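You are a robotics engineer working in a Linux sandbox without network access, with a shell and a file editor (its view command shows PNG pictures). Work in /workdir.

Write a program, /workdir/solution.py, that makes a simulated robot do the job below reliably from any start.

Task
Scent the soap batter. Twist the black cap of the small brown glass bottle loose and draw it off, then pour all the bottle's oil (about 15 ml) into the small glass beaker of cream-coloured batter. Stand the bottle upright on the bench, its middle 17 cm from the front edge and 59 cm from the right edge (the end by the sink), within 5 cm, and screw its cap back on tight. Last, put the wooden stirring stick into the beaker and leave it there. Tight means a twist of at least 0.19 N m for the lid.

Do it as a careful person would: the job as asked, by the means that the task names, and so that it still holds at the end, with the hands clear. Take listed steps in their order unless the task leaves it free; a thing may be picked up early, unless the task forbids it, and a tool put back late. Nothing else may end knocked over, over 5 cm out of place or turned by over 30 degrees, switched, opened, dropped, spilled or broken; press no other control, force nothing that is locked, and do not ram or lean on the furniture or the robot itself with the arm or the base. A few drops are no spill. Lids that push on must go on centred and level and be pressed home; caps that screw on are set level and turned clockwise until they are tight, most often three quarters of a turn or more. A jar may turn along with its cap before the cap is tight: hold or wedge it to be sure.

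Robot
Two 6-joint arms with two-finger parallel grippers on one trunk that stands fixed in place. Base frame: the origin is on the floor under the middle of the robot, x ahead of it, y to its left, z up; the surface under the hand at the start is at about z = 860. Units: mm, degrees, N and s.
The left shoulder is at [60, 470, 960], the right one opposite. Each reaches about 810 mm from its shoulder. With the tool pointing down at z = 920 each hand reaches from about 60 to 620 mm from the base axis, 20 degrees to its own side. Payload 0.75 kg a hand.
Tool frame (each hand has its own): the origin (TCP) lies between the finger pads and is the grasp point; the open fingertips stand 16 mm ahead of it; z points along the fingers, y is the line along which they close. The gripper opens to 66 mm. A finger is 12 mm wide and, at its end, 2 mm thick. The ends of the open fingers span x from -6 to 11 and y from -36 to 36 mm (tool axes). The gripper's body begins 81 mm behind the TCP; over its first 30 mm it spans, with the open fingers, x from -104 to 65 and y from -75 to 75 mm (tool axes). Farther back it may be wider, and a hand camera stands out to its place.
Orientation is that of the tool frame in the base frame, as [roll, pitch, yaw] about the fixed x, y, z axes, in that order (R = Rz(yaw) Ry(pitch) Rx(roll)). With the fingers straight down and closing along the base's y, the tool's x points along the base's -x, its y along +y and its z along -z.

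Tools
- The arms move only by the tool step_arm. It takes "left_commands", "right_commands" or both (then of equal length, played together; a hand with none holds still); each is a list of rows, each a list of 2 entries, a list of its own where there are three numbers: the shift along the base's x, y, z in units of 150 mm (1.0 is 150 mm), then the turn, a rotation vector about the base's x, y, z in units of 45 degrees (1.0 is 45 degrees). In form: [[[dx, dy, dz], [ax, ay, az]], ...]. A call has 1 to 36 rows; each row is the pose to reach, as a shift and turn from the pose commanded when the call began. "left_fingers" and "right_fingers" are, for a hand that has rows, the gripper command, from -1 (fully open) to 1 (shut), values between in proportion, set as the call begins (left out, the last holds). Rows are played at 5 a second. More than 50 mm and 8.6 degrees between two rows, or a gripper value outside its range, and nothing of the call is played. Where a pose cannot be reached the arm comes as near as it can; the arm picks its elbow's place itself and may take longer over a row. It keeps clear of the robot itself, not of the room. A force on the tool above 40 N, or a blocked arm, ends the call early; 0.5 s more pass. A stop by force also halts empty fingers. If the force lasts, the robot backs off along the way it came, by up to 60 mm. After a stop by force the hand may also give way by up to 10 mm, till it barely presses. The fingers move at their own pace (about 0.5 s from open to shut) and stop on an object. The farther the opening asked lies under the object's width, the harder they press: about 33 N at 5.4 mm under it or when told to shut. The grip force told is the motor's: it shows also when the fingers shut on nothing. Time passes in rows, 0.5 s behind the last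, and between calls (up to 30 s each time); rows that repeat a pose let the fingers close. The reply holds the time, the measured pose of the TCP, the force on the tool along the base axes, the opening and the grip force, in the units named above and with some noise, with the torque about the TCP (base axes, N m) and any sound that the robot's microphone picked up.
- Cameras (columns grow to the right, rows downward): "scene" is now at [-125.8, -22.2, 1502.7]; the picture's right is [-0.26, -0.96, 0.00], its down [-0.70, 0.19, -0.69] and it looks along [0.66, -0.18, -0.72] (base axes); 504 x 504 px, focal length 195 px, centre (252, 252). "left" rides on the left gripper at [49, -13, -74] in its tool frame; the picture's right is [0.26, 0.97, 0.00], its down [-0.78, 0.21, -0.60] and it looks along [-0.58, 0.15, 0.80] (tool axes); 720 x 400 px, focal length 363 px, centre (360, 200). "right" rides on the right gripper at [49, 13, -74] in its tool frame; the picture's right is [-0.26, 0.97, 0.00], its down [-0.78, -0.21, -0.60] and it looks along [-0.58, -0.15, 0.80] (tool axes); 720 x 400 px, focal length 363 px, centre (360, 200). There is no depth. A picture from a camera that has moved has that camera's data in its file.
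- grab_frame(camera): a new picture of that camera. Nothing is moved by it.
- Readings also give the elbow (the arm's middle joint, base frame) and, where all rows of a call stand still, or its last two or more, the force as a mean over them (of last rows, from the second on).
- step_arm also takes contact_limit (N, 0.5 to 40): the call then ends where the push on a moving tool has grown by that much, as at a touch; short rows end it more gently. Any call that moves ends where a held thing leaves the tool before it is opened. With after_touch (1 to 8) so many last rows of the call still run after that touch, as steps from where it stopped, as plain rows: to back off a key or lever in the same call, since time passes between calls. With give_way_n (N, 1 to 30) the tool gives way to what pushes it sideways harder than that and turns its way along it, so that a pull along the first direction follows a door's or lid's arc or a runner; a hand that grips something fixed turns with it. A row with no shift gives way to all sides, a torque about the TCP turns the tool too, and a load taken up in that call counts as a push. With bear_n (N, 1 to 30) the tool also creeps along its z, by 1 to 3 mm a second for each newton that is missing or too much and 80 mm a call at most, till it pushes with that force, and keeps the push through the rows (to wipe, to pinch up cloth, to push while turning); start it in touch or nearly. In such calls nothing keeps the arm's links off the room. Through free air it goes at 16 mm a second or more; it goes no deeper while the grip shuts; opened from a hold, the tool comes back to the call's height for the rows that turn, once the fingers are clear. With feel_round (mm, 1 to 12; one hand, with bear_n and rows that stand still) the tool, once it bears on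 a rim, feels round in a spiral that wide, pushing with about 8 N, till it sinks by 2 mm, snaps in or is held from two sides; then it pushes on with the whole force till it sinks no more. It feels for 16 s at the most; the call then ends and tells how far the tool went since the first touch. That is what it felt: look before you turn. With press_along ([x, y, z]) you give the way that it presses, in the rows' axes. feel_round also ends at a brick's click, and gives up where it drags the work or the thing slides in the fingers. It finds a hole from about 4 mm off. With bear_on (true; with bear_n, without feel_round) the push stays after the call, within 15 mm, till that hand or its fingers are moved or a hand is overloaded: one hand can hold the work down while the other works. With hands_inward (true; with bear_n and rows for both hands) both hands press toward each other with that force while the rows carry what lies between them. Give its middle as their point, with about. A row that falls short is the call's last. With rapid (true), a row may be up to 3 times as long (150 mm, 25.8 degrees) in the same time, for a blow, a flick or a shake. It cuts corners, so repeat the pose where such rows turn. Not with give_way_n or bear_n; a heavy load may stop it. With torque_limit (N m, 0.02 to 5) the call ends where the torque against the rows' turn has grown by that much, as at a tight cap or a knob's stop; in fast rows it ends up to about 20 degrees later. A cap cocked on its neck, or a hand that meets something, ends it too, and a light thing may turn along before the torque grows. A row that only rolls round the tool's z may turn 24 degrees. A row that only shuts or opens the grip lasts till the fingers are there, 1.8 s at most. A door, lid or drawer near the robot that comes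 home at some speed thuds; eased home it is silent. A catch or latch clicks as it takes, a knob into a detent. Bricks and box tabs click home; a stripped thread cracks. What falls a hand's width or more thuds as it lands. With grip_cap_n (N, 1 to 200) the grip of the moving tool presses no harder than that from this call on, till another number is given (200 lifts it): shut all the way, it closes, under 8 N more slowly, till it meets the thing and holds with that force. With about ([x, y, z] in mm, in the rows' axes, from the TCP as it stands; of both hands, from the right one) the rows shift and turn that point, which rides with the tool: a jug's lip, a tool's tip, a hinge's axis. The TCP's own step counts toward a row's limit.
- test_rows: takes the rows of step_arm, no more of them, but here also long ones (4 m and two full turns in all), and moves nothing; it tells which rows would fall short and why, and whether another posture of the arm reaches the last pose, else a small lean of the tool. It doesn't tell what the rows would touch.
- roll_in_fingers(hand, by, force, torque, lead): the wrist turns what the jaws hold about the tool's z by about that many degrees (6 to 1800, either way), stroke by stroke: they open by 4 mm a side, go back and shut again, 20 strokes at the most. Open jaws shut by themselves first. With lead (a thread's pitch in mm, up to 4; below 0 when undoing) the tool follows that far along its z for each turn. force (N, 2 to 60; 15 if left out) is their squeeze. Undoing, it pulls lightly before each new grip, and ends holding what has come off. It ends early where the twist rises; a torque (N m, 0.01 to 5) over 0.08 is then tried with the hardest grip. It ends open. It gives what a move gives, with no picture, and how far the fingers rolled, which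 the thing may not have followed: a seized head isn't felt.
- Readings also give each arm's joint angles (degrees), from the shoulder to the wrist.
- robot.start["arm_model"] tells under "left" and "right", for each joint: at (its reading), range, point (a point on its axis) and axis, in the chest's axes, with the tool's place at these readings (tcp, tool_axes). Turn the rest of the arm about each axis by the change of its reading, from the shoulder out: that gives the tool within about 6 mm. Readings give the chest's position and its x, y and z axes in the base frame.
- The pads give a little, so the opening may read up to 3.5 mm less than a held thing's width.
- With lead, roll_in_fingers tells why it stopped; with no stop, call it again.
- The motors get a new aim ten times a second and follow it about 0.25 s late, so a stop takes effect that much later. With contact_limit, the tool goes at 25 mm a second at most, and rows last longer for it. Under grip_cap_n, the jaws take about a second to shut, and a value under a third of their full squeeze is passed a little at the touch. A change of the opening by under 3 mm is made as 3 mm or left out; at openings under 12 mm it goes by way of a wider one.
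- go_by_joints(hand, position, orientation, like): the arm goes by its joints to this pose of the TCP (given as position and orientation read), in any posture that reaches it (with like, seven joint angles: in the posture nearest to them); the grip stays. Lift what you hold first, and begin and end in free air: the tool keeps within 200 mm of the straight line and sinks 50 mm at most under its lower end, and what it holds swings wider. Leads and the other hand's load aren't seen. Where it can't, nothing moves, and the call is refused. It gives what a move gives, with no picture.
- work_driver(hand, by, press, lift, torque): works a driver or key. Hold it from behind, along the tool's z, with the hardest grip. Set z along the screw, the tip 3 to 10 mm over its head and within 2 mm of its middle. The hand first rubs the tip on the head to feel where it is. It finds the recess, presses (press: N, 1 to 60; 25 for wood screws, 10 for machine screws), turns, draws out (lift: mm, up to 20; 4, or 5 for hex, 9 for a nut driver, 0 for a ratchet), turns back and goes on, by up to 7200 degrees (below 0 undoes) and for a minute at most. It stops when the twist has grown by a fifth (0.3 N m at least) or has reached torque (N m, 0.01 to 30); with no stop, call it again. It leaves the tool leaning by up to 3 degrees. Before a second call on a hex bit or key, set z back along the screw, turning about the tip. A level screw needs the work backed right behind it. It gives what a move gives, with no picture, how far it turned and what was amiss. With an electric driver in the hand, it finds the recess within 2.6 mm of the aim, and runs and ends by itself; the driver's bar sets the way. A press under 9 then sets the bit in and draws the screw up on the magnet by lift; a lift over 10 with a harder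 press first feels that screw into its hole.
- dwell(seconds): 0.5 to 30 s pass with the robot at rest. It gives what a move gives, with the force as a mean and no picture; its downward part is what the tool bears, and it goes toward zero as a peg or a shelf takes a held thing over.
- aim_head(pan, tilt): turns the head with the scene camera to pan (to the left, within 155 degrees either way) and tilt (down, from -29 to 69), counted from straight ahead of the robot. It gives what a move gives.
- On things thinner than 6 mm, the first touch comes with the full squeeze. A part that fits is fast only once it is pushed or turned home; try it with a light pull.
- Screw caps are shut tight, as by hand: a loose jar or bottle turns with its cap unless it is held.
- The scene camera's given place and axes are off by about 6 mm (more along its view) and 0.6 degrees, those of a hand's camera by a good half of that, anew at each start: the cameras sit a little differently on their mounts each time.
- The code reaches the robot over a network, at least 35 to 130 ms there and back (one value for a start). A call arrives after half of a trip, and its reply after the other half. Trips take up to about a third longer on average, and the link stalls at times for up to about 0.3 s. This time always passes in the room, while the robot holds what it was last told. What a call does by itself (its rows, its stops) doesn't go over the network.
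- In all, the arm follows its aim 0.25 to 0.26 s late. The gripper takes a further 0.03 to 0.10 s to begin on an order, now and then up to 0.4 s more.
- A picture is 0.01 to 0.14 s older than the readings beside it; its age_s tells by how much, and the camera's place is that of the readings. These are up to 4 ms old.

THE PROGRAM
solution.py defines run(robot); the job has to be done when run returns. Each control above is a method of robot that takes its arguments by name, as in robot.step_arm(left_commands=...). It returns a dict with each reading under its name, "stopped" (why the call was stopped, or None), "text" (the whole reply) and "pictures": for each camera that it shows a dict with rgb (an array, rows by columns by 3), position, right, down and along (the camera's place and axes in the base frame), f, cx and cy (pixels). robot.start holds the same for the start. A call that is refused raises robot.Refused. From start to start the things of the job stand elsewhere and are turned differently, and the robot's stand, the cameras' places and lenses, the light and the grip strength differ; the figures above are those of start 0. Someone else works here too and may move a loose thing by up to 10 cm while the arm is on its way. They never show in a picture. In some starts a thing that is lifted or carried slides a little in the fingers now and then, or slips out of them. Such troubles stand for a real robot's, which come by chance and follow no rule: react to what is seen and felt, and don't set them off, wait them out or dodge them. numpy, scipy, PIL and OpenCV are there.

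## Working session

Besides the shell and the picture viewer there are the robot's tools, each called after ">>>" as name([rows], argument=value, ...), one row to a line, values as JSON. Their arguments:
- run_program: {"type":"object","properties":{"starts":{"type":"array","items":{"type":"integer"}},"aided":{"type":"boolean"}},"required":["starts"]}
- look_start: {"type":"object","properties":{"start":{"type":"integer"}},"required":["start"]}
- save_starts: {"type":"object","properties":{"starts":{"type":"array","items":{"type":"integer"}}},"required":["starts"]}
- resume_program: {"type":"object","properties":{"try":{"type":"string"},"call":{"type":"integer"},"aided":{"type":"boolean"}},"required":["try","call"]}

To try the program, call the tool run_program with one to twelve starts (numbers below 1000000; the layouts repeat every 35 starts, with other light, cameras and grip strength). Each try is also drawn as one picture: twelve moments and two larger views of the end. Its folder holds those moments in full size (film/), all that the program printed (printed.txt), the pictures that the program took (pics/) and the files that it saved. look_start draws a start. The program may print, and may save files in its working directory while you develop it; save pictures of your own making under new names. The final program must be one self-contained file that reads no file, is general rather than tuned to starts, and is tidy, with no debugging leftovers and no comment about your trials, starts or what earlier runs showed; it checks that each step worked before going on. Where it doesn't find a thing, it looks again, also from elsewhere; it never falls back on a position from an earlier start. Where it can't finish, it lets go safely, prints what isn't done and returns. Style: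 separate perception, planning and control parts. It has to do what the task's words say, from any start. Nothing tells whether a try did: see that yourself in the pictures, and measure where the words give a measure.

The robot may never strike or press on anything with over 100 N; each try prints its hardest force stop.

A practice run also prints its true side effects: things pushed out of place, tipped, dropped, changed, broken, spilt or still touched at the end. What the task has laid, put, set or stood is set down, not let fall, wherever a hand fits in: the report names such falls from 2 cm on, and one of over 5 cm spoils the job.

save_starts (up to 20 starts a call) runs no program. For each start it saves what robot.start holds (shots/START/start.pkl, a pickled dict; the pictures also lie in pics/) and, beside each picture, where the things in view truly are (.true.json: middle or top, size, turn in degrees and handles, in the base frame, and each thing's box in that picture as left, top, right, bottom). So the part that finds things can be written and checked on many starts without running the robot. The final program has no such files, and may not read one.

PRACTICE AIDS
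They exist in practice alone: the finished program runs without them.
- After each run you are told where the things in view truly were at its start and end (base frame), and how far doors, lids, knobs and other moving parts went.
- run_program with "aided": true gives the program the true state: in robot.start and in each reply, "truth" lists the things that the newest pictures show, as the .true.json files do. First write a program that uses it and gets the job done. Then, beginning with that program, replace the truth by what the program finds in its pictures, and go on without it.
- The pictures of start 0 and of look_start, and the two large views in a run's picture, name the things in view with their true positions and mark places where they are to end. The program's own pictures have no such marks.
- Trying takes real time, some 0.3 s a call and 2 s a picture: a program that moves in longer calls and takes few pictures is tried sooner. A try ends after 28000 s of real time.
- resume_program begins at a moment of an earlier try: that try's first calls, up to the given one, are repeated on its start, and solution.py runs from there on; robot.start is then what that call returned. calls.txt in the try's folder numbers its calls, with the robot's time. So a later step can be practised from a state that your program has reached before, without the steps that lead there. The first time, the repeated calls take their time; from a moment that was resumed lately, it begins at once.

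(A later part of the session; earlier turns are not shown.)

```bash
cd /workdir && cat src/s3_detect.py
```

```text
# ======================================================================== perception: things

class Looks(NamedTuple):
    """How a round thing shows in a picture: marks on its edges, or on its thin dark lines.

    marks: for each its bearing from the camera's side, its radius and height, and the way (outward,
    upward) from dark to light. shade: what counts as light. contrast: that of a clear mark.
    """
    marks: np.ndarray
    shade: np.ndarray
    contrast: float
    line_width: float = 0.0


def arc(radius, height, way, first=-180, last=180, step=15):
    return [[bearing, radius, height, *way] for bearing in np.arange(first + step / 2, last, step)]


def flanks(radius, heights):
    return [[bearing, radius, height, 1, 0] for bearing in (-90, 90) for height in heights]


OUT, IN = (1, 0), (-1, 0)


def cap_marks(top):
    return arc(10.8, top - 0.5, OUT, 90, 270) + arc(11.3, top - 17.8, OUT, -75, 75) + flanks(11.3, top - np.array([4, 9, 14]))


SHOULDER_MARKS = arc(15.8, 45, OUT, -80, 80, 20) + arc(14.2, 44, IN, -80, 80, 20)
MOUTH_MARKS = arc(7.0, 80, IN) + arc(8.8, 79, OUT, 90, 270, 30)
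CAP = Looks(np.array(cap_marks(0)), BRIGHTNESS, 0.5)
CAPPED_BOTTLE = Looks(np.array(cap_marks(CAP_TOP_TIGHT) + SHOULDER_MARKS), BRIGHTNESS, 0.5)
OPEN_BOTTLE = Looks(np.array(MOUTH_MARKS + SHOULDER_MARKS), BRIGHTNESS, 0.4)
BEAKER = Looks(np.array(arc(BEAKER_RADIUS, BEAKER_HEIGHT, OUT, step=10)), BRIGHTNESS, 0.15, 2.6)
STICK = Looks(np.array(flanks(8.2, np.arange(100, 190, 8)) + arc(4, STICK_LENGTH, (0.7, 0.7), 120, 240, 20)), -WARMTH, 0.25)


class Matcher:
    """Tells how well a picture shows a round thing at trial places, for trials up to slack mm off."""

    def __init__(self, view, looks, near, slack):
        self.camera, self.looks = view.camera, looks
        pixel = norm(near + looks.marks[:, 2].mean() * UP - view.camera.pose.p) / view.camera.focal
        dark = 0.3 + 0.9 * pixel
        light = dark + 2 * slack + looks.line_width / 2
        self.gaps = (0, light, -light) if looks.line_width else (-dark, light)
        size = 2 * int(round(slack / pixel)) + 1
        self.image = cv2.erode(blur(view.shade(looks.shade), 0.7), cv2.getStructuringElement(cv2.MORPH_ELLIPSE, (size, size)))

    def points(self, origins, axes):
        """The pixels of the dark and of the light points, for each trial."""
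        bearing, radius, height, outward, upward = self.looks.marks.T
        to_camera = self.camera.pose.p - origins
        across = np.cross(axes, to_camera)
        tangent = np.arcsin(np.minimum(radius / norm(across)[:, None], 0.7))
        bearing = np.radians(bearing) - tangent * np.sin(np.radians(bearing))
        turn = self.camera.pose.R
        side, front, axes = (unit(v) @ turn for v in (across, np.cross(across, axes), axes))
        radial = np.cos(bearing)[..., None] * front[:, None] + np.sin(bearing)[..., None] * side[:, None]
        for gap in self.gaps:
            local = (radius + gap * outward)[:, None] * radial + (height + gap * upward)[:, None] * axes[:, None] - (to_camera @ turn)[:, None]
            yield local[..., :2] / np.maximum(local[..., 2:], 1) * self.camera.focal + self.camera.centre

    def contrasts(self, origins, axes):
        dark, *light = (sample(self.image, pixels, np.nan) for pixels in self.points(origins, axes))
        return np.maximum(np.nan_to_num(np.tanh((np.min(light, axis=0) - dark) / self.looks.contrast)), -0.3)

    def __call__(self, origins, axes):
        return self.contrasts(origins, axes).mean(1)


def locate(views, looks, guess, freedoms, stiffness=0.0):
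    """The pose at which the pictures show a thing best, and how well the clearest one does (up to 1).

    freedoms: rows of (shift, change of the axis), each as far as the thing may be from the guess.
    stiffness: how much of the match it costs to use a freedom in full.
    """
    random, freedoms = np.random.default_rng(0), np.array(freedoms, float)
    spans = np.maximum(norm(freedoms[:, :3]), norm(freedoms[:, :3] + looks.marks[:, 2].max() * freedoms[:, 3:]))

    def places(trials):
        return guess.p + trials @ freedoms[:, :3], unit(guess.R[:, 2] + trials @ freedoms[:, 3:])

    def merit(matchers, trials):
        matches = np.maximum([matcher(*places(trials)) for matcher in matchers], 0)
        return norm(matches.T) - stiffness * norm(trials) ** 2

    slack = float(np.clip(spans.max() / 8, 1, 2.5))
    stages = [[Matcher(view, looks, guess.p, share * slack) for view in views] for share in (1, 0.4, 0)]
    trials = 2 * qmc.Halton(len(spans), scramble=False).random(int(np.clip(np.prod(1 + spans / slack) * 2, 300, 30000))) - 1
    scores, found = merit(stages[0], trials), []
    for _ in range(6):
        mean, spread = trials[scores.argmax()], np.diag(np.minimum(1.5 * slack / spans, 0.5) ** 2)
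        scores[norm((trials - mean) * spans) < 4 * slack] = -9
        for matchers in np.repeat(np.arange(3), (3, 3, 5)):
            near = np.clip(random.multivariate_normal(mean, spread, 150), -1, 1)
            elite = near[merit(stages[matchers], near).argsort()[-15:]]
            mean, spread = elite.mean(0), 1.5 * np.cov(elite.T) + np.diag((0.1 * slack / spans) ** 2)
        found.append(mean)
    origins, axes = places(np.array(found)[[merit(stages[2], np.array(found)).argmax()]])
    pose = Pose(origins[0], rotation(turn_between(guess.R[:, 2], axes[0])) @ guess.R)
    return pose, max(matcher(origins, axes)[0] for matcher in stages[2])


def on_bench(reach_x, reach_y):
    return [[reach_x, 0, 0, 0, 0, 0], [0, reach_y, 0, 0, 0, 0]]


def in_hand(view, looks, last, slide, swing):
    """A held thing's pose in the tool frame, and its match. Since it was last seen it may have slid
    between the pads by some mm, and swung there by some degrees."""
    guess = view.tool.then(last)
    x, y, z = view.tool.R.T
    lean = np.radians(swing) * np.cross(y, guess.R[:, 2])
    pivot = (view.tool.out([4, 0, 8]) - guess.p) @ guess.R[:, 2]
    freedoms = [[*(slide * x), 0, 0, 0], [*(1.5 * y), 0, 0, 0], [*(slide * z), 0, 0, 0], [*(-pivot * lean), *lean]]
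    pose, match = locate([view], looks, guess, freedoms, 0.1)
    return view.tool.inverse().then(pose), match


def learn_bottle(view, foot):
    """The looks of the open bottle from this close: the clearest level edges on its shoulder and neck."""
    heights = np.arange(38, 80, 0.4)
    radii = np.interp(heights, [45, 52, 58, 61], [15.7, 13.5, 10, 9])
    marks = np.array([[bearing, r, z, 0.7 * way, -way] for bearing in range(-75, 76, 15) for way in (-1, 1) for r, z in zip(radii, heights)])
    looks = Looks(marks, BRIGHTNESS, 0.5)
    contrasts = Matcher(view, looks, foot, 0).contrasts(foot[None], UP[None])[0]
    return looks._replace(marks=marks[(contrasts > 0.5) & (contrasts == maximum_filter1d(contrasts, 9))])


def find_edge(views, headings, distances, along):
    """A straight edge of the bench top: the heading that leads onto the bench, and the edge's distance
    from the base that way. None if too little of it is seen."""
    inward, sideways = (np.array([level(heading + turn) for heading in headings])[:, None, None] for turn in (0, 90))
    line = distances[:, None, None] * inward + along[:, None] * sideways + BENCH_Z * UP
    seen = np.zeros(line.shape[:3])
    for view in views:
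        image = blur(view.shade(BRIGHTNESS + WARMTH), 1)
        on, off = (sample(image, view.camera.project(line + step * inward), np.nan) for step in (4, -4))
        seen += np.nan_to_num(np.tanh((on - off) / 0.4))
    lengths = np.tanh(seen).sum(2) * (along[1] - along[0])
    i, j = np.unravel_index(lengths.argmax(), lengths.shape)
    print(lengths.max().round(), np.sort(lengths[:,np.abs(distances-distances[j])>25].ravel())[-1].round(), end=' ')
    return (headings[i], distances[j]) if lengths[i, j] > 150 else None


def find_place(views):
    """The bottle's place, measured from the bench's front and right edges."""
    front = find_edge(views, np.arange(-10, 10.5, 1), np.arange(100, 400, 3), np.arange(-450, 450, 12))
    right = front and find_edge(views, [front[0] + 90], np.arange(-750, -300, 3), -front[1] - np.arange(10, 450, 6)[::-1])
    if right is None:
        return None
    return (front[1] + PLACE_FROM_FRONT) * level(front[0]) + (right[1] + PLACE_FROM_RIGHT) * level(right[0]) + BENCH_Z * UP
```

```bash
cd /workdir && cat src/s4_plan.py src/s5_control.py
```

```text
# ======================================================================== planning

PARKED = {"left": Pose(np.array([290.0, 350, 1130]), attitude(60, 90)),
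          "right": Pose(np.array([300.0, -300, 1130]), attitude(20, 55))}
FREE_HEIGHT = BENCH_Z + BEAKER_HEIGHT + 22      # above all that stands on the bench's front half

# The right hand holds the bottle from behind and above, low enough to leave the cap free.
HOLD_PITCH, HOLD_HEIGHT, HOLD_POINT = 37.0, 33.0, np.array([4.0, 0.0, 9.0])
# The left hand holds the cap from above. It turns between these headings, counted from the right
# hand's, without meeting the right hand's camera.
CAP_POINT, STROKE_ENDS = np.array([1.0, 0.0, 1.5]), (-10.0, 50.0)
STICK_POINT, STICK_HOLD_HEIGHT = np.array([4.0, 0.0, 5.0]), 165.0

# Views for the survey: heading, pitch and roll of the hand, the place on the bench, its distance.
SURVEY_VIEWS = {
    "left": [(180, 90, 0, (360, 110), 310), (120, 100, 0, (350, 100), 290), (70, 80, 0, (350, 100), 280),
             (10, 78, 0, (350, 130), 280), (35, 90, 0, (350, 130), 270)],
    "right": [(180, 90, 0, (380, -130), 330), (125, 85, 0, (300, -400), 330), (110, 85, 0, (350, -90), 300),
              (40, 60, 0, (350, 20), 290), (20, 40, 25, (350, 90), 300), (42, 34, -20, (380, 70), 310),
              (15, 35, 0, (500, -20), 340)]}


def lowest(pose):
    return pose.out(HAND)[:, 2].min()


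def viewing(model, axes, target, distance, rise=0.3):
    """The tool pose from which the camera sees a target above the middle of its picture."""
    return placed(axes, model.nominal_mount.out(unit(np.array([0, -rise, 1])) * distance), target)


def survey_poses(side, model):
    return [viewing(model, attitude(heading, pitch) @ rotation([0, 0, roll]), at_height(place, BENCH_Z), distance)
            for heading, pitch, roll, place, distance in SURVEY_VIEWS[side]]


def comfort(model, poses):
    """1 if the arm takes all poses with ease; 0 or less if it is stretched or twisted at one."""
    worst = 1.0
    for pose in poses:
        q = model.joints(pose)
        if q is None:
            return -9.0
        worst = min(worst, (q[2] - 30) / 22, (160 - q[2]) / 20, (q[4] - 11) / 14, (122 - q[4]) / 8,
                    (66 - q[1]) / 10, (168 - abs(q[3])) / 20, (168 - abs(q[5])) / 15)
    return worst


def room(poses, beaker):
    """1 if the hand stays well off the beaker at all poses; 0 or less if it all but touches."""
    points = np.concatenate([pose.out(HAND) for pose in poses])
    beside = norm(points[:, :2] - beaker[:2]) - BEAKER_RADIUS - 5
    above = points[:, 2] - BENCH_Z - BEAKER_HEIGHT
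    return min((np.maximum(beside, above).min() - 8) / 22, 1.0)


def best(options):
    """Of (margin, cost, plan) options, the plan with the best margin less cost; None if none has a margin."""
    options = [option for option in options if option[0] > 0]
    return max(options, key=lambda option: option[0] - option[1])[2] if options else None


def hold_pose(foot, heading):
    return placed(attitude(heading, HOLD_PITCH), HOLD_POINT, foot + HOLD_HEIGHT * UP)


def over_hold(hold, share=1.0):
    """A pose on the right hand's way down to the bottle."""
    return hold.shifted(share * (110 * UP - 45 * level(heading_of(hold.R[:, 2]))))


def cap_pose(top, heading):
    return placed(attitude(heading, 90), CAP_POINT, top)


def hold_options(models, foot, beaker):
    """Ways for the right hand to hold a standing bottle while the left hand works its cap."""
    for heading in range(-10, 80, 5):
        way = [over_hold(hold_pose(foot, heading), share) for share in (0, 0.2, 0.4, 0.6, 1)]
        caps = [cap_pose(foot + height * UP, heading + end) for end in STROKE_ENDS for height in (80, 160)]
        margin = min(comfort(models["right"], way), comfort(models["left"], caps), room(way, beaker))
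        yield margin, abs(heading - 30) / 200, heading


def plan_hold(models, foot, beaker):
    """The right hand's heading for a standing bottle; None if the hand cannot get at it."""
    return best(hold_options(models, foot, beaker))


def plan_stand(models, middle, spots, beaker):
    """The spot and heading for standing the bottle that suit both hands, near the middle if it can be."""
    return best((margin, cost + norm(spot - middle) / 80, (spot, heading))
                for spot in spots for margin, cost, heading in hold_options(models, spot, beaker))


def around(middle, radii):
    return [middle + radius * level(heading) for radius in radii for heading in range(0, 360, 45 if radius else 360)]


def pour_poses(heading, bottle, beaker, short):
    """Poses, 3 degrees of roll apart, that turn the held bottle over with its mouth above the beaker.

    short: how far the mouth stays short of the beaker's middle, to spare the arm's reach.
    """
    mouth = bottle.out(BOTTLE_HEIGHT * UP)
    ring = BOTTLE_RADIUS * np.array([level(angle) for angle in range(0, 360, 45)])
    outside = np.concatenate([hand_points(2 * BOTTLE_RADIUS), bottle.out(ring), bottle.out(ring + 50 * UP)])
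    poses, lacks = [], []
    for roll in np.linspace(0, 180, 61):
        axes = attitude(heading, np.interp(roll, [0, 60], [HOLD_PITCH, 5])) @ rotation([0, 0, roll])
        throw = (axes @ bottle.R[:, 2]) * [5, 5, 0]
        back = (short + np.interp(roll, [0, 54], [55, 0])) * level(heading)
        height = BEAKER_HEIGHT + np.interp(roll, [0, 45, 85, 180], [115, 85, 42, 38])
        poses.append(placed(axes, mouth, at_height(beaker, BENCH_Z + height) - throw - back))
        points = poses[-1].out(outside)
        near = norm(points[:, :2] - beaker[:2]) < BEAKER_RADIUS + 15
        lacks.append(max(BENCH_Z + BEAKER_HEIGHT + 14 - points[near, 2].min(initial=np.inf), 0))
    lifts = uniform_filter1d(maximum_filter1d(np.array(lacks, float), 5), 5)
    return [pose.shifted(lift * UP) for pose, lift in zip(poses, lifts)]


def plan_pour(model, bottle, beaker):
    options = [(abs(heading - 15) / 150 + short / 40, pour_poses(heading, bottle, beaker, short))
               for heading in range(-15, 44, 4) for short in (0, 6, 12)]
    return best((comfort(model, poses[::4]), cost, poses) for cost, poses in options)


def plan_watch(model, beaker):
    """A pose of the left hand, well off the pouring hand, that shows the beaker above the held cap."""
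    target = at_height(beaker, BENCH_Z + 70)
    options = [(heading, viewing(model, attitude(heading, 28), target, 350, 0.38)) for heading in range(-100, -55, 5)]
    return best((comfort(model, [pose]), abs(heading + 75) / 100, pose) for heading, pose in options)


def stick_pose(stick, heading, pitch):
    return placed(attitude(heading, pitch), STICK_POINT, stick.out(STICK_HOLD_HEIGHT * UP))


def before_stick(grasp):
    return grasp.shifted(25 * UP - 70 * level(heading_of(grasp.R[:, 2])))


def plan_stick_grasp(model, stick):
    """A grasp of the stick's upper end from which it can be drawn out of its pot."""
    options = []
    for heading in range(-10, 30, 5):
        for pitch in range(0, 40, 5):
            grasp = stick_pose(stick, heading, pitch)
            margin = comfort(model, [before_stick(grasp), grasp, grasp.shifted((POT_HEIGHT + 30) * UP)])
            options.append((margin, abs(heading) / 60 + abs(pitch - 20) / 150, grasp))
    return best(options)


def plan_stick_drop(model, stick, beaker):
    """Poses with the held stick over the beaker, and on its floor, leaning almost to its rim."""
    options = []
    for heading in range(-20, 55, 5):
        for side in (-90, -135, 180):
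            towards = level(heading + side)
            axes = attitude(heading, 20)
            axes = rotation(turn_between(axes @ stick.R[:, 2], UP + 0.28 * towards)) @ axes
            down = placed(axes, stick.p, at_height(beaker, BENCH_Z + BEAKER_FLOOR + 3) - 5 * towards)
            poses = [down.shifted((BEAKER_HEIGHT + 25) * UP), down]
            margin = min(comfort(model, poses), (lowest(down) - BENCH_Z - 42) / 20)
            options.append((margin, abs(heading - 10) / 150, poses))
    return best(options)


# ======================================================================== control

STRETCHED = 45.0        # the elbow's angle below which an arm counts as stretched


class Stopped(Trouble):
    """A move was cut short."""


class Link:
    """The robot's calls, and its newest readings."""

    def __init__(self, robot):
        self.robot, self.readings = robot, dict(robot.start)

    def call(self, name, **arguments):
        reply = getattr(self.robot, name)(**arguments)
        self.readings.update(reply)
        return reply


class Arm:
    """Moves one arm to true poses, making up for the sag and friction of its soft joints."""

    def __init__(self, link, side):
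        self.link, self.side = link, side
        mount = self._reported().inverse().then(Camera.of(link.readings["pictures"][side]).pose)
        self.model = ArmModel(side, mount)
        self.kinematics = self.model.kinematics
        self.order, self.order_sure = self._reported(), False
        self.trim = np.zeros((2, 6))

    def reading(self, name):
        return self.link.readings[f"{self.side}_{name}"]

    def _reported(self):
        axes = Rotation.from_euler("xyz", self.reading("orientation"), degrees=True).as_matrix()
        return Pose(np.array(self.reading("position"), float), axes)

    @property
    def joints(self):
        return self.kinematics.inverse(self._reported())

    @property
    def pose(self):
        return self.model.tool(self.joints)

    @property
    def opening(self):
        return self.reading("grip_width")

    def picture(self):
        reply = self.link.call("grab_frame", camera=self.side)
        return View(self.side, reply["pictures"][self.side], self.joints)

    def _fix_order(self):
        """Reckons the commanded pose from the joints, and makes sure of it by commanding it where that is allowed."""
        self.order = self.kinematics.forward(self._order_for(self.joints, 0))
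        angles = Rotation.from_matrix(self.order.R).as_euler("xyz", degrees=True)
        try:
            self.link.call("go_by_joints", hand=self.side, position=self.order.p.tolist(),
                           orientation=angles.tolist(), like=self.reading("joint angles"))
            self.order_sure = True
        except self.link.robot.Refused:
            self.order_sure = False

    def _order_for(self, q, sense):
        """The command that brings the joints to q while they move in the given senses (0: at rest)."""
        elbow, wrist, tool = self.kinematics.chain(q)
        outward = level(self.kinematics.sign * q[0])
        load = (wrist + tool.p) / 2
        at_shoulder, at_elbow = (load - self.kinematics.shoulder) @ outward / 1000, (load - elbow) @ outward / 1000
        sag = np.array([0, 2.7 * at_shoulder, 1.3 * at_elbow, 0, 0, 0])
        friction = np.array([0.2, 0.3 + 1.9 * at_shoulder, 0.62, 0.27, 0.33, 0.28])
        return q - sag + sense * friction + (self.trim[0] * (1 - sense) + self.trim[1] * (1 + sense)) / 2

    def _rows(self, orders):
        steps = map(self.order.step_to, orders)
        return {f"{self.side}_commands": [[(shift / 150).tolist(), (turn / 45).tolist()] for shift, turn in steps]}

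    def _play(self, orders, **options):
        """Plays commanded poses as rows."""
        poses, last = [], self.order
        for order in orders:
            shift, turn = last.step_to(order)
            parts = int(max(norm(shift) / 45, norm(turn) / 8)) + 1
            poses += [last.towards(order, (k + 1) / parts) for k in range(parts)]
            last = order
        for start in range(0, len(poses), 36):
            part = poses[start:start + 36]
            reply = self.link.call("step_arm", **self._rows(part), **options)
            self.order = part[-1]
            if reply["stopped"] or "out of reach" in reply["text"]:
                self._fix_order()
                raise Stopped(f"the {self.side} arm was stopped: {reply['stopped'] or 'out of reach'}")

    def may_go(self, poses):
        """Whether the robot, which keeps its arms apart by their readings, would take these poses."""
        orders = [self.kinematics.forward(self._order_for(self._joints_at(pose), 0)) for pose in poses]
        return "fall short" not in self.link.call("test_rows", **self._rows(orders))["text"]

    def follow(self, path, learn=0.0, resumes=2):
        """Leads the joints along a path and leaves them at rest at its end."""
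        if not self.order_sure:
            self._fix_order()
        anchor, sense, orders = self.joints, np.zeros(6), []
        for q in path:
            moving = np.abs(q - anchor) > 0.04
            sense, anchor = np.where(moving, np.sign(q - anchor), sense), np.where(moving, q, anchor)
            orders.append(self._order_for(q, sense))
        orders += [orders[-1], self._order_for(path[-1], 0)]
        try:
            self._play([self.kinematics.forward(q) for q in orders])
        except Stopped as stop:
            # In a stretched arm the joints' friction alone can read as a large force.
            if not resumes or "force" not in str(stop) or self.joints[2] > STRETCHED:
                raise
            nearest = norm(np.array(path) - self.joints).argmin()
            return self.follow(list(np.repeat(path[nearest:], 2, axis=0)), resumes=resumes - 1)
        lag = np.clip(path[-1] - self.joints, -0.6, 0.6)
        self.trim += learn * lag * np.array([sense < 0, sense > 0])

    def _joints_at(self, pose):
        q = self.model.joints(pose)
        if q is None:
            raise Trouble(f"a place is beyond the {self.side} arm's reach")
        return q

    def _shares(self, pose, speed):
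        """Eased shares of the way to a pose, one for each row."""
        shift, turn = self.pose.step_to(pose)
        rows = int(max(norm(shift), 5 * norm(turn)) / (speed / 5)) + 2
        return (1 - np.cos(np.linspace(0, np.pi, rows + 1)[1:])) / 2

    def swing(self, pose, speed=130):
        """Goes to a pose with all joints turning evenly, the hand never lower than at either end."""
        start, end = self.joints, self._joints_at(pose)
        floor, path = min(lowest(self.pose), lowest(pose)), []
        for share in self._shares(pose, speed):
            q = start + share * (end - start)
            tool = self.model.tool(q)
            raised = self.model.joints(tool.shifted(max(floor - lowest(tool), 0) * UP))
            path.append(q if raised is None else raised)
        self.follow(path)

    def line(self, pose, speed=80, **options):
        """Goes to a pose in a straight line."""
        start = self.pose
        self.through([start.towards(pose, share) for share in self._shares(pose, speed)], **options)

    def through(self, poses, **options):
        self.follow([self._joints_at(pose) for pose in poses], **options)

    def settle(self, pose, tolerance=0.8, tries=4):
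        """Corrects the arm till it is at a nearby pose."""
        for _ in range(tries):
            shift, turn = self.pose.step_to(pose)
            if max(norm(shift), 1.5 * norm(turn)) < tolerance:
                break
            self.line(pose, 40, learn=0.7)

    def lower_onto(self, pose, most):
        """Goes down to a pose and on below it, till something bears the hand or its load."""
        for depth in np.arange(4, most + 4, 3):
            self.line(pose.shifted(-depth * UP), 12)
            if self.pose.p[2] - (pose.p[2] - depth) > 3:
                self.lean(-UP, 0.5)
                return True
        return False

    def lean(self, direction, share):
        """Takes up a share of the joints' friction, so that the hand yields easily in one direction."""
        sense = np.clip((self._joints_at(self.pose.shifted(direction)) - self.joints) / 0.03, -1, 1)
        self._play([self.kinematics.forward(self._order_for(self.joints, share * sense))] * 2)

    def roll(self, angle, advance=0.0, speed=60):
        """Turns the last joint alone about the tool's z, advancing along it. Returns the twist felt then."""
        axis, rows = self.order.R[:, 2], int(abs(angle) / (speed / 5)) + 1
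        end = self.order.turned(angle * axis, self.order.p).shifted(advance * axis)
        self._play([self.order.towards(end, (k + 1) / rows) for k in range(rows)] + [end] * 3)
        return -np.dot(self.reading("ft_torque"), axis)

    def grip(self, opening, force=200):
        """Sets the fingers; on a thing they stop and hold it with no more than the force."""
        command = float(np.clip(1 - 2 * opening / FULL_OPENING, -1, 1))
        self._play([self.order] * 3, grip_cap_n=force, **{f"{self.side}_fingers": command})
        return self.opening
```

```bash
cd /workdir && cat src/s6_job.py dev/harness.py dev/mk.sh dev/lib.py dev/u1.py
```

```text
# ======================================================================== the job

class Job:
    def __init__(self, robot):
        self.link = Link(robot)
        self.left, self.right = Arm(self.link, "left"), Arm(self.link, "right")
        self.models = {"left": self.left.model, "right": self.right.model}
        self.survey = Survey(self.models)
        self.foot = self.beaker = self.stick = self.place = None    # where things were last seen
        self.heading = None                                         # of the right hand at the bottle
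        self.capped = True
        self.held_bottle = None

    def look(self, arm):
        return self.survey.add(arm.picture())

    def park(self, arm):
        arm.line(arm.pose.shifted(max(FREE_HEIGHT - lowest(arm.pose), 0) * UP))
        arm.swing(PARKED[arm.side])

    # ---------------------------------------------------------------- finding things

    def look_round(self):
        for arm in (self.left, self.right):
            self.survey.add(View(arm.side, self.link.readings["pictures"][arm.side], arm.joints))
        self.park(self.right)
        for arm in (self.left, self.right):
            views = []
            for pose in survey_poses(arm.side, arm.model):
                arm.swing(pose)
                views.append(self.look(arm))
            arm.model.fingertips = see_fingertips(views, arm.model.nominal_mount)
            if arm is self.left:
                self.park(arm)
        self.survey.refine()
        views = self.survey.views
        self.place = find_place(views)
        self.foot = find_bottle(views, True)
        self.beaker = find_beaker(views)
        self.stick = find_stick(views)

    # ---------------------------------------------------------------- the bottle

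    def take_bottle(self):
        """Closes the right hand on the standing bottle."""
        right = self.right
        for _ in range(5):
            self.heading = plan_hold(self.models, self.foot, self.beaker)
            if self.heading is None:
                raise Trouble("the right hand cannot get at the bottle")
            right.swing(over_hold(hold_pose(self.foot, self.heading)))
            expected, self.foot = self.foot, find_bottle([self.look(right)], self.capped, self.foot)
            if norm(self.foot - expected) > 12:
                continue
            hold = hold_pose(self.foot, self.heading)
            right.line(over_hold(hold, 0.4))
            self.look(right)
            right.line(hold, 50)
            if self.close_on_bottle():
                return
            right.line(over_hold(hold))
        raise Trouble("the right hand did not get the bottle")

    def close_on_bottle(self):
        right = self.right
        foot = find_bottle([self.look(right)], self.capped, self.foot, 12)
        if foot is None:
            return False
        self.foot = foot
        right.settle(hold_pose(foot, self.heading), 1.5)
        if abs(right.grip(0) - (2 * BOTTLE_RADIUS - 1.5)) > 3:
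            right.grip(FULL_OPENING)
            return False
        right.lean(-UP, 0.8)
        self.look(right)
        return True

    def stroke_range(self):
        """The left hand's first and last heading for turning the cap, as far apart as the robot lets them be."""
        last = self.heading + STROKE_ENDS[1]
        for first in np.arange(self.heading + STROKE_ENDS[0], last - 15, 10):
            if self.left.may_go([cap_pose(self.foot + (CAP_TOP_TIGHT - 10) * UP, h) for h in np.linspace(first - 3, last, 8)]):
                return first, last
        raise Trouble("the left hand has no room at the cap")

    def uncap(self):
        left, right = self.left, self.right
        left.swing(cap_pose(self.foot + 190 * UP, self.heading + 30))
        start, end = self.stroke_range()
        stroke = end - start
        left.line(cap_pose(self.foot + 130 * UP, start))
        self.foot = find_bottle([self.look(left)], True, self.foot, 12)
        left.line(cap_pose(self.foot + CAP_TOP_TIGHT * UP, start), 50)
        self.foot = find_bottle([self.look(left)], True, self.foot, 12)
        left.grip(40)
        left.settle(cap_pose(self.foot + (CAP_TOP_TIGHT + 0.5) * UP, start))
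        left.lean(UP, 0.4)
        for turned in np.arange(stroke, 900, stroke):
            self.pinch_cap()
            left.roll(-stroke, -THREAD_PITCH * stroke / 360 * (turned < 330))
            if turned > 330 and self.cap_comes_off():
                break
            left.grip(36)
            left.roll(stroke)
        else:
            raise Trouble("the cap does not come off")
        self.capped = False
        left.line(left.pose.shifted(16 * UP), 25)
        left.line(left.pose.shifted(50 * UP))
        view = self.look(left)
        self.foot = find_bottle([view], False, self.foot, 12)
        cap_in_hand(view)
        self.park(left)

    def pinch_cap(self):
        if abs(self.left.grip(0) - (2 * CAP_RADIUS - 1.5)) > 2.5:
            raise Trouble("the left fingers missed the cap")

    def cap_comes_off(self):
        """Pulls a little at the cap, and gives the pull up if the bottle comes along."""
        left, right = self.left, self.right
        seat, bottle_z = left.pose, right.pose.p[2]
        left.line(seat.shifted(7 * UP), 20)
        if (left.pose.p[2] - seat.p[2]) - (right.pose.p[2] - bottle_z) > 4.5:
            return True
        left.line(seat, 20)
        return False

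    def see_held_bottle(self):
        self.held_bottle = bottle_in_hand(self.look(self.right), self.held_bottle)
        return self.held_bottle

    def pour(self):
        left, right = self.left, self.right
        self.held_bottle = right.pose.inverse().then(upright(self.foot))
        self.see_held_bottle()
        right.line(right.pose.shifted(10 * UP), 25)
        self.see_held_bottle()
        right.line(over_hold(right.pose))
        for _ in range(4):
            poses = plan_pour(right.model, self.see_held_bottle(), self.beaker)
            if poses is None:
                raise Trouble("the right hand cannot pour where the beaker stands")
            right.line(poses[0])
            left.swing(plan_watch(left.model, self.beaker))
            expected, self.beaker = self.beaker, find_beaker([self.look(left)], self.beaker)
            if norm(self.beaker - expected) < 15:
                break
            self.park(left)
        poses = plan_pour(right.model, self.see_held_bottle(), self.beaker)
        right.line(poses[0])
        right.through(poses[1:25])
        right.picture()
        right.through(poses[25:])
        self.link.call("dwell", seconds=4)
        right.picture()
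        right.through(poses[-3::-2])
        self.look(left)
        self.park(left)

    def stand_bottle(self):
        right = self.right
        self.foot, self.heading = plan_stand(self.models, self.place, around(self.place, (0, 12, 24)), self.beaker)

        def standing():
            bottle = self.see_held_bottle()
            axes = attitude(self.heading, HOLD_PITCH)
            pose = placed(rotation(turn_between(axes @ bottle.R[:, 2], UP)) @ axes, bottle.p, self.foot)
            return pose.shifted(max(BENCH_Z + 4 - lowest(pose), 0) * UP)

        right.line(over_hold(standing(), 1.1))
        right.line(over_hold(standing(), 0.25))
        stand = standing()
        right.line(stand.shifted(5 * UP), 30)
        right.settle(stand.shifted(5 * UP), 1.5)
        if not right.lower_onto(stand, 10):
            raise Trouble("the bottle does not meet the bench")
        right.grip(40)
        right.grip(FULL_OPENING)
        if not self.close_on_bottle():
            raise Trouble("the bottle does not stand where it was put")

    def set_cap_on(self):
        left = self.left
        start = self.heading + STROKE_ENDS[1]
        left.swing(cap_pose(self.foot + 200 * UP, start))
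        left.line(cap_pose(self.foot + 155 * UP, start))
        view = self.look(left)
        self.foot, cap = find_bottle([view], False, self.foot, 12), cap_in_hand(view)

        def cap_at(height, offset):
            axes = attitude(start, 90)
            return placed(rotation(turn_between(axes @ cap.R[:, 2], UP)) @ axes, cap.p, self.foot + offset + height * UP)

        on_rim = BOTTLE_HEIGHT + CAP_HEIGHT
        for offset in around(np.zeros(3), (0, 1.8, 3.6)):
            left.line(cap_at(on_rim + 4, offset), 40)
            left.settle(cap_at(on_rim + 4, offset), 0.5)
            left.line(cap_at(on_rim - 6, offset), 15)
            if left.pose.out(cap.p)[2] < BENCH_Z + on_rim - 3.5:
                break
        else:
            raise Trouble("the cap does not go onto the neck")
        left.line(cap_at(CAP_TOP_LOOSE - 1, left.pose.out(cap.p) * [1, 1, 0] - self.foot * [1, 1, 0]), 12)
        left.grip(40)

    def screw_cap_tight(self):
        left = self.left
        first, last = self.stroke_range()
        self.foot = find_bottle([self.look(left)], True, self.foot, 12)
        left.settle(cap_pose(self.foot + (CAP_TOP_LOOSE - 0.5) * UP, last))
        left.lean(-UP, 0.7)
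        self.pinch_cap()
        turned = done = twist = firm = 0
        while twist < 0.35 and firm < 4:
            if turned > 720:
                raise Trouble("the cap does not get tight")
            step = 15 if twist < 0.17 else 5
            if done + step > last - first + 3:
                left.grip(36)
                left.roll(-done)
                self.pinch_cap()
                done = 0
            twist = left.roll(step, THREAD_PITCH * step / 360)
            turned, done, firm = turned + step, done + step, firm + (twist > 0.27)
        print("tight", turned, round(twist, 2), last - first)
        self.capped = True
        left.grip(FULL_OPENING)
        self.look(left)
        left.line(left.pose.shifted(70 * UP))
        self.park(left)
        self.right.lower_onto(self.right.pose, 4)
        self.right.grip(FULL_OPENING)
        self.right.line(over_hold(self.right.pose))
        self.look(self.right)

    # ---------------------------------------------------------------- the stick

    def put_stick(self):
        right = self.right
        grasp = plan_stick_grasp(right.model, self.stick)
        self.park(right)
        views = []
        for heading in (-15, 20):
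            right.swing(viewing(right.model, attitude(heading, 15), self.stick.out(120 * UP), 260, 0.25))
            views.append(self.look(right))
        self.stick = find_stick(views)
        grasp = plan_stick_grasp(right.model, self.stick)
        right.swing(before_stick(grasp))
        self.look(right)
        right.line(grasp, 50)
        right.settle(grasp)
        self.look(right)
        right.grip(0)
        held = right.pose.inverse().then(self.stick)
        held = stick_in_hand(self.look(right), held)
        right.line(right.pose.shifted((POT_HEIGHT + 30) * UP))
        held = stick_in_hand(self.look(right), held)
        over, down = plan_stick_drop(right.model, held, self.beaker)
        right.line(right.pose.shifted([min(over.p[0] - right.pose.p[0], -100), 0, 0]))
        right.line(over)
        view = self.look(right)
        self.beaker, held = find_beaker([view], self.beaker), stick_in_hand(view, held)
        over, down = plan_stick_drop(right.model, held, self.beaker)
        right.line(over)
        right.line(down.shifted(20 * UP), 50)
        self.look(right)
        right.line(down.shifted(-2 * UP), 15)
        right.grip(24)
        right.grip(FULL_OPENING)
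        self.look(right)
        right.line(right.pose.shifted(70 * UP))
        self.look(right)
        self.park(right)

    def steps(self):
        return [self.look_round, self.take_bottle, self.uncap, self.pour, self.stand_bottle, self.set_cap_on,
                self.screw_cap_tight, self.put_stick]


def run(robot):
    for step in Job(robot).steps():
        step()

# ---- development harness
import pickle,time,sys,traceback
np.set_printoptions(precision=1,suppress=True,linewidth=220)
class D: n=0; calls=0; G=None; truth={}; step=''; job=None; log=None
def LOG(*a): print(*a,file=D.log,flush=True)
def short(x):
    if isinstance(x,Pose): return f'Pose({x.p},{x.R[:,2]*57.3})'
    if isinstance(x,(float,np.floating)): return f'{x:.2f}'
    if isinstance(x,(tuple,list)): return '('+', '.join(map(short,x))+')'
    return str(x)
def tr(name):
    t=D.truth.get(name)
    return None if t is None else (D.G.out(t['centre']) if D.G else np.array(t['centre']))
def tline(*names): return ' '.join(f"{n[:3]}{tr(n)}y{D.truth[n].get('yaw')}t{D.truth[n].get('tilt')}" for n in names if n in D.truth)
_call=Link.call
def call(self,name,**a):
    r=_call(self,name,**a); D.calls+=1; fresh=[]
    for t in r.get('truth',[]):
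        o=D.truth.get(t['name'])
        if o and 'centre' in t and t['name'] not in('oil dropper bottle','lid','stirring stick','soap mould') and norm(np.subtract(t['centre'],o['centre']))>3: print('MOVED',D.step,D.calls,t['name'],o['centre'],t['centre'])
        D.truth[t['name']]=t
    extra=[l for l in r['text'].split('\n') if l and not l.startswith(('left_','right_','time_s','chest','head','left joints','right joints')) and not (l.startswith('stops so far') and len(l)<45)]
    if name=='step_arm':
        h='left' if 'left_commands' in a else 'right'; arm=getattr(D.job,h)
        LOG(D.calls,r['time_s'],sys._getframe(2).f_code.co_name,h[0],arm.pose.p,round(heading_of(arm.pose.R[:,0])),'F',r[h+'_contact_force'],'Tz',r[h+'_ft_torque'][2],'w',r[h+'_grip_width'],*extra)
    if name=='test_rows': LOG('test',r['text'][:200])
    elif name!='grab_frame' and (extra or r['stopped']): print('TEXT',D.step,D.calls,name,str(extra)[:300])
    if name=='go_by_joints': LOG(D.calls,'fix',a['hand'],getattr(D.job,a['hand']).pose.p,r['time_s'])
    return r
Link.call=call
def keep(v,arm):
    D.n+=1; v.name=f'v{D.n:03d}_{v.side[0]}_{D.step}'; v.opening=arm.opening; v.truth=dict(D.truth); v.call=D.calls; D.views.append(v)
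    if v.tool is None: v.tool=arm.pose; v.camera=v.camera.at(v.tool.then(arm.model.mount(arm.model.errors)))
_pic=Arm.picture
def picture(self): v=_pic(self); keep(v,self); return v
Arm.picture=picture
_add=Survey.add
def add(self,v):
    if not hasattr(v,'name'): keep(v,getattr(D.job,v.side))
    _add(self,v); LOG('   ',v.name,'ties',v.ties,tline('oil dropper bottle','lid') if 'stick' not in D.step else tline('stirring stick'))
    if D.G is not None: dump(v)
    return v
Survey.add=add
def dump(v):
    pickle.dump(dict(side=v.side,rgb=v.rgb.astype(np.uint8),cam=(*v.camera.pose,v.camera.focal,v.camera.centre),tool=tuple(v.tool),joints=v.joints,opening=v.opening,truth=v.truth,G=D.G and tuple(D.G),ties=v.ties,call=v.call),open(v.name+'.pkl','wb')); v.dumped=True
_refine=Survey.refine
def refine(self):
    _refine(self)
    if D.truth:
        sys.path.insert(0,'/workdir/dev'); import bmap
        M,K,KP=pickle.load(open('/workdir/dev/map.pkl','rb')); off=bmap.offset(D.truth.values()); A=[];B=[]
        for v in self.views[2::3]:
            x,idx,u=bmap.locate(dict(rgb=v.rgb,f=v.camera.focal,cx=360,cy=200),v.camera.pose.p-off,v.camera.pose.R,M,K,KP,passes=(25,4))
            if len(idx)>15: A.append(KP[idx]+off[:2]); B.append(v.camera.on_level(u,860)[:,:2])
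        A,B=np.concatenate(A),np.concatenate(B); a,b=A-A.mean(0),B-B.mean(0)
        th=np.degrees(np.arctan2((a[:,0]*b[:,1]-a[:,1]*b[:,0]).sum(),(a*b).sum())); R=rotation([0,0,th])
        D.G=Pose(np.r_[B.mean(0),0]-R@np.r_[A.mean(0),0],R)
        LOG('gauge',th.round(2),D.G.out([350,100,0])-[350,100,0],'scale',np.sqrt((b**2).sum()/(a**2).sum()).round(4))
    else: D.G=upright([0,0,0])
    LOG('ties',[v.ties for v in self.views])
    for h,m in self.models.items(): LOG(h,m.errors,m.fingertips)
    for v in self.views: dump(v)
Survey.refine=refine
def traced(name):
    f=globals()[name]
    def g(*a,**k):
        r=f(*a,**k); LOG('     ',name,short(r)); return r
    globals()[name]=g
def run(robot):
    D.log=open('log.txt','w'); D.views=[]; D.truth={t['name']:t for t in robot.start.get('truth',[])}
    job=D.job=Job(robot); t0=time.process_time()
    for n in list(globals()):
        if n.startswith('find_') or n.endswith('_in_hand'): traced(n)
    try:
        for step in job.steps():
            D.step=step.__name__; LOG('==',D.step,D.calls); step()
        print('done, cpu',round(time.process_time()-t0))
    except Exception: print('FAILED in',D.step,D.calls,traceback.format_exc()[-400:]); LOG(traceback.format_exc())
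    for v in D.views:
        if not hasattr(v,'dumped'): dump(v)
#!/bin/bash
cd /workdir; cat src/s*.py "$@" > solution.py; python3 -m py_compile solution.py
import glob,sys,os,json
exec(''.join(open(f).read() for f in sorted(glob.glob('/workdir/src/s[0-4]*.py'))))
import pickle,time
np.set_printoptions(precision=1,suppress=True,linewidth=190)
def load(f):
    f=sorted(glob.glob(f))[0]; D=pickle.load(open(f,'rb'))
    v=View(D['side'],dict(rgb=D['rgb'],position=[0,0,0],right=[1,0,0],down=[0,1,0],along=[0,0,1],f=363,cx=360,cy=200),D['joints'])
    v.camera=Camera(Pose(*D['cam'][:2]),*D['cam'][2:]); v.tool=Pose(*D['tool']); v.D=D; v.name=f
    v.G=Pose(*D['G']) if D['G'] else None
    v.at=lambda n:v.G.out(D['truth'][n]['centre'])
    return v
def crop(v,centre,half,scale,pts=(),gamma=.7,text=''):
    c=np.round(centre).astype(int); hx,hy=(half,half) if np.isscalar(half) else half
    M=np.array([[scale,0,-(c[0]-hx)*scale],[0,scale,-(c[1]-hy)*scale]],float)
    im=cv2.warpAffine((255*(v.rgb[...,::-1]/255)**gamma).astype(np.uint8),M,(int(2*hx*scale),int(2*hy*scale)),flags=cv2.INTER_CUBIC)
    for P,col in zip(pts,[(0,0,255),(0,255,0),(255,0,0),(255,0,255),(0,255,255)]*9):
        for p in np.reshape(P,(-1,2)): cv2.circle(im,tuple(int(a) for a in np.clip((M@[*p,1])*4,-9999,9999)),4,col,-1,cv2.LINE_AA,2)
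    cv2.putText(im,text,(3,12),0,.45,(0,0,255),1); return im
def sheet(ims,cols,out='/workdir/v/a.png'):
    h=max(i.shape[0] for i in ims); w=max(i.shape[1] for i in ims); M=np.zeros((-(-len(ims)//cols)*h,cols*w,3),np.uint8)
    for k,i in enumerate(ims): M[k//cols*h:k//cols*h+i.shape[0],k%cols*w:k%cols*w+i.shape[1]]=i
    cv2.imwrite(out,M)
from lib import *
d=sys.argv[1]; ks=eval(sys.argv[2]); sc=float(sys.argv[3]); cols=int(sys.argv[4])
ims=[]
for k in ks:
    v=load(f'/workdir/runs/{d}/v{k:03d}_*'); ims.append(crop(v,(360,200),(360,200),sc,text=os.path.basename(v.name)[:-4]))
sheet(ims,cols)
```

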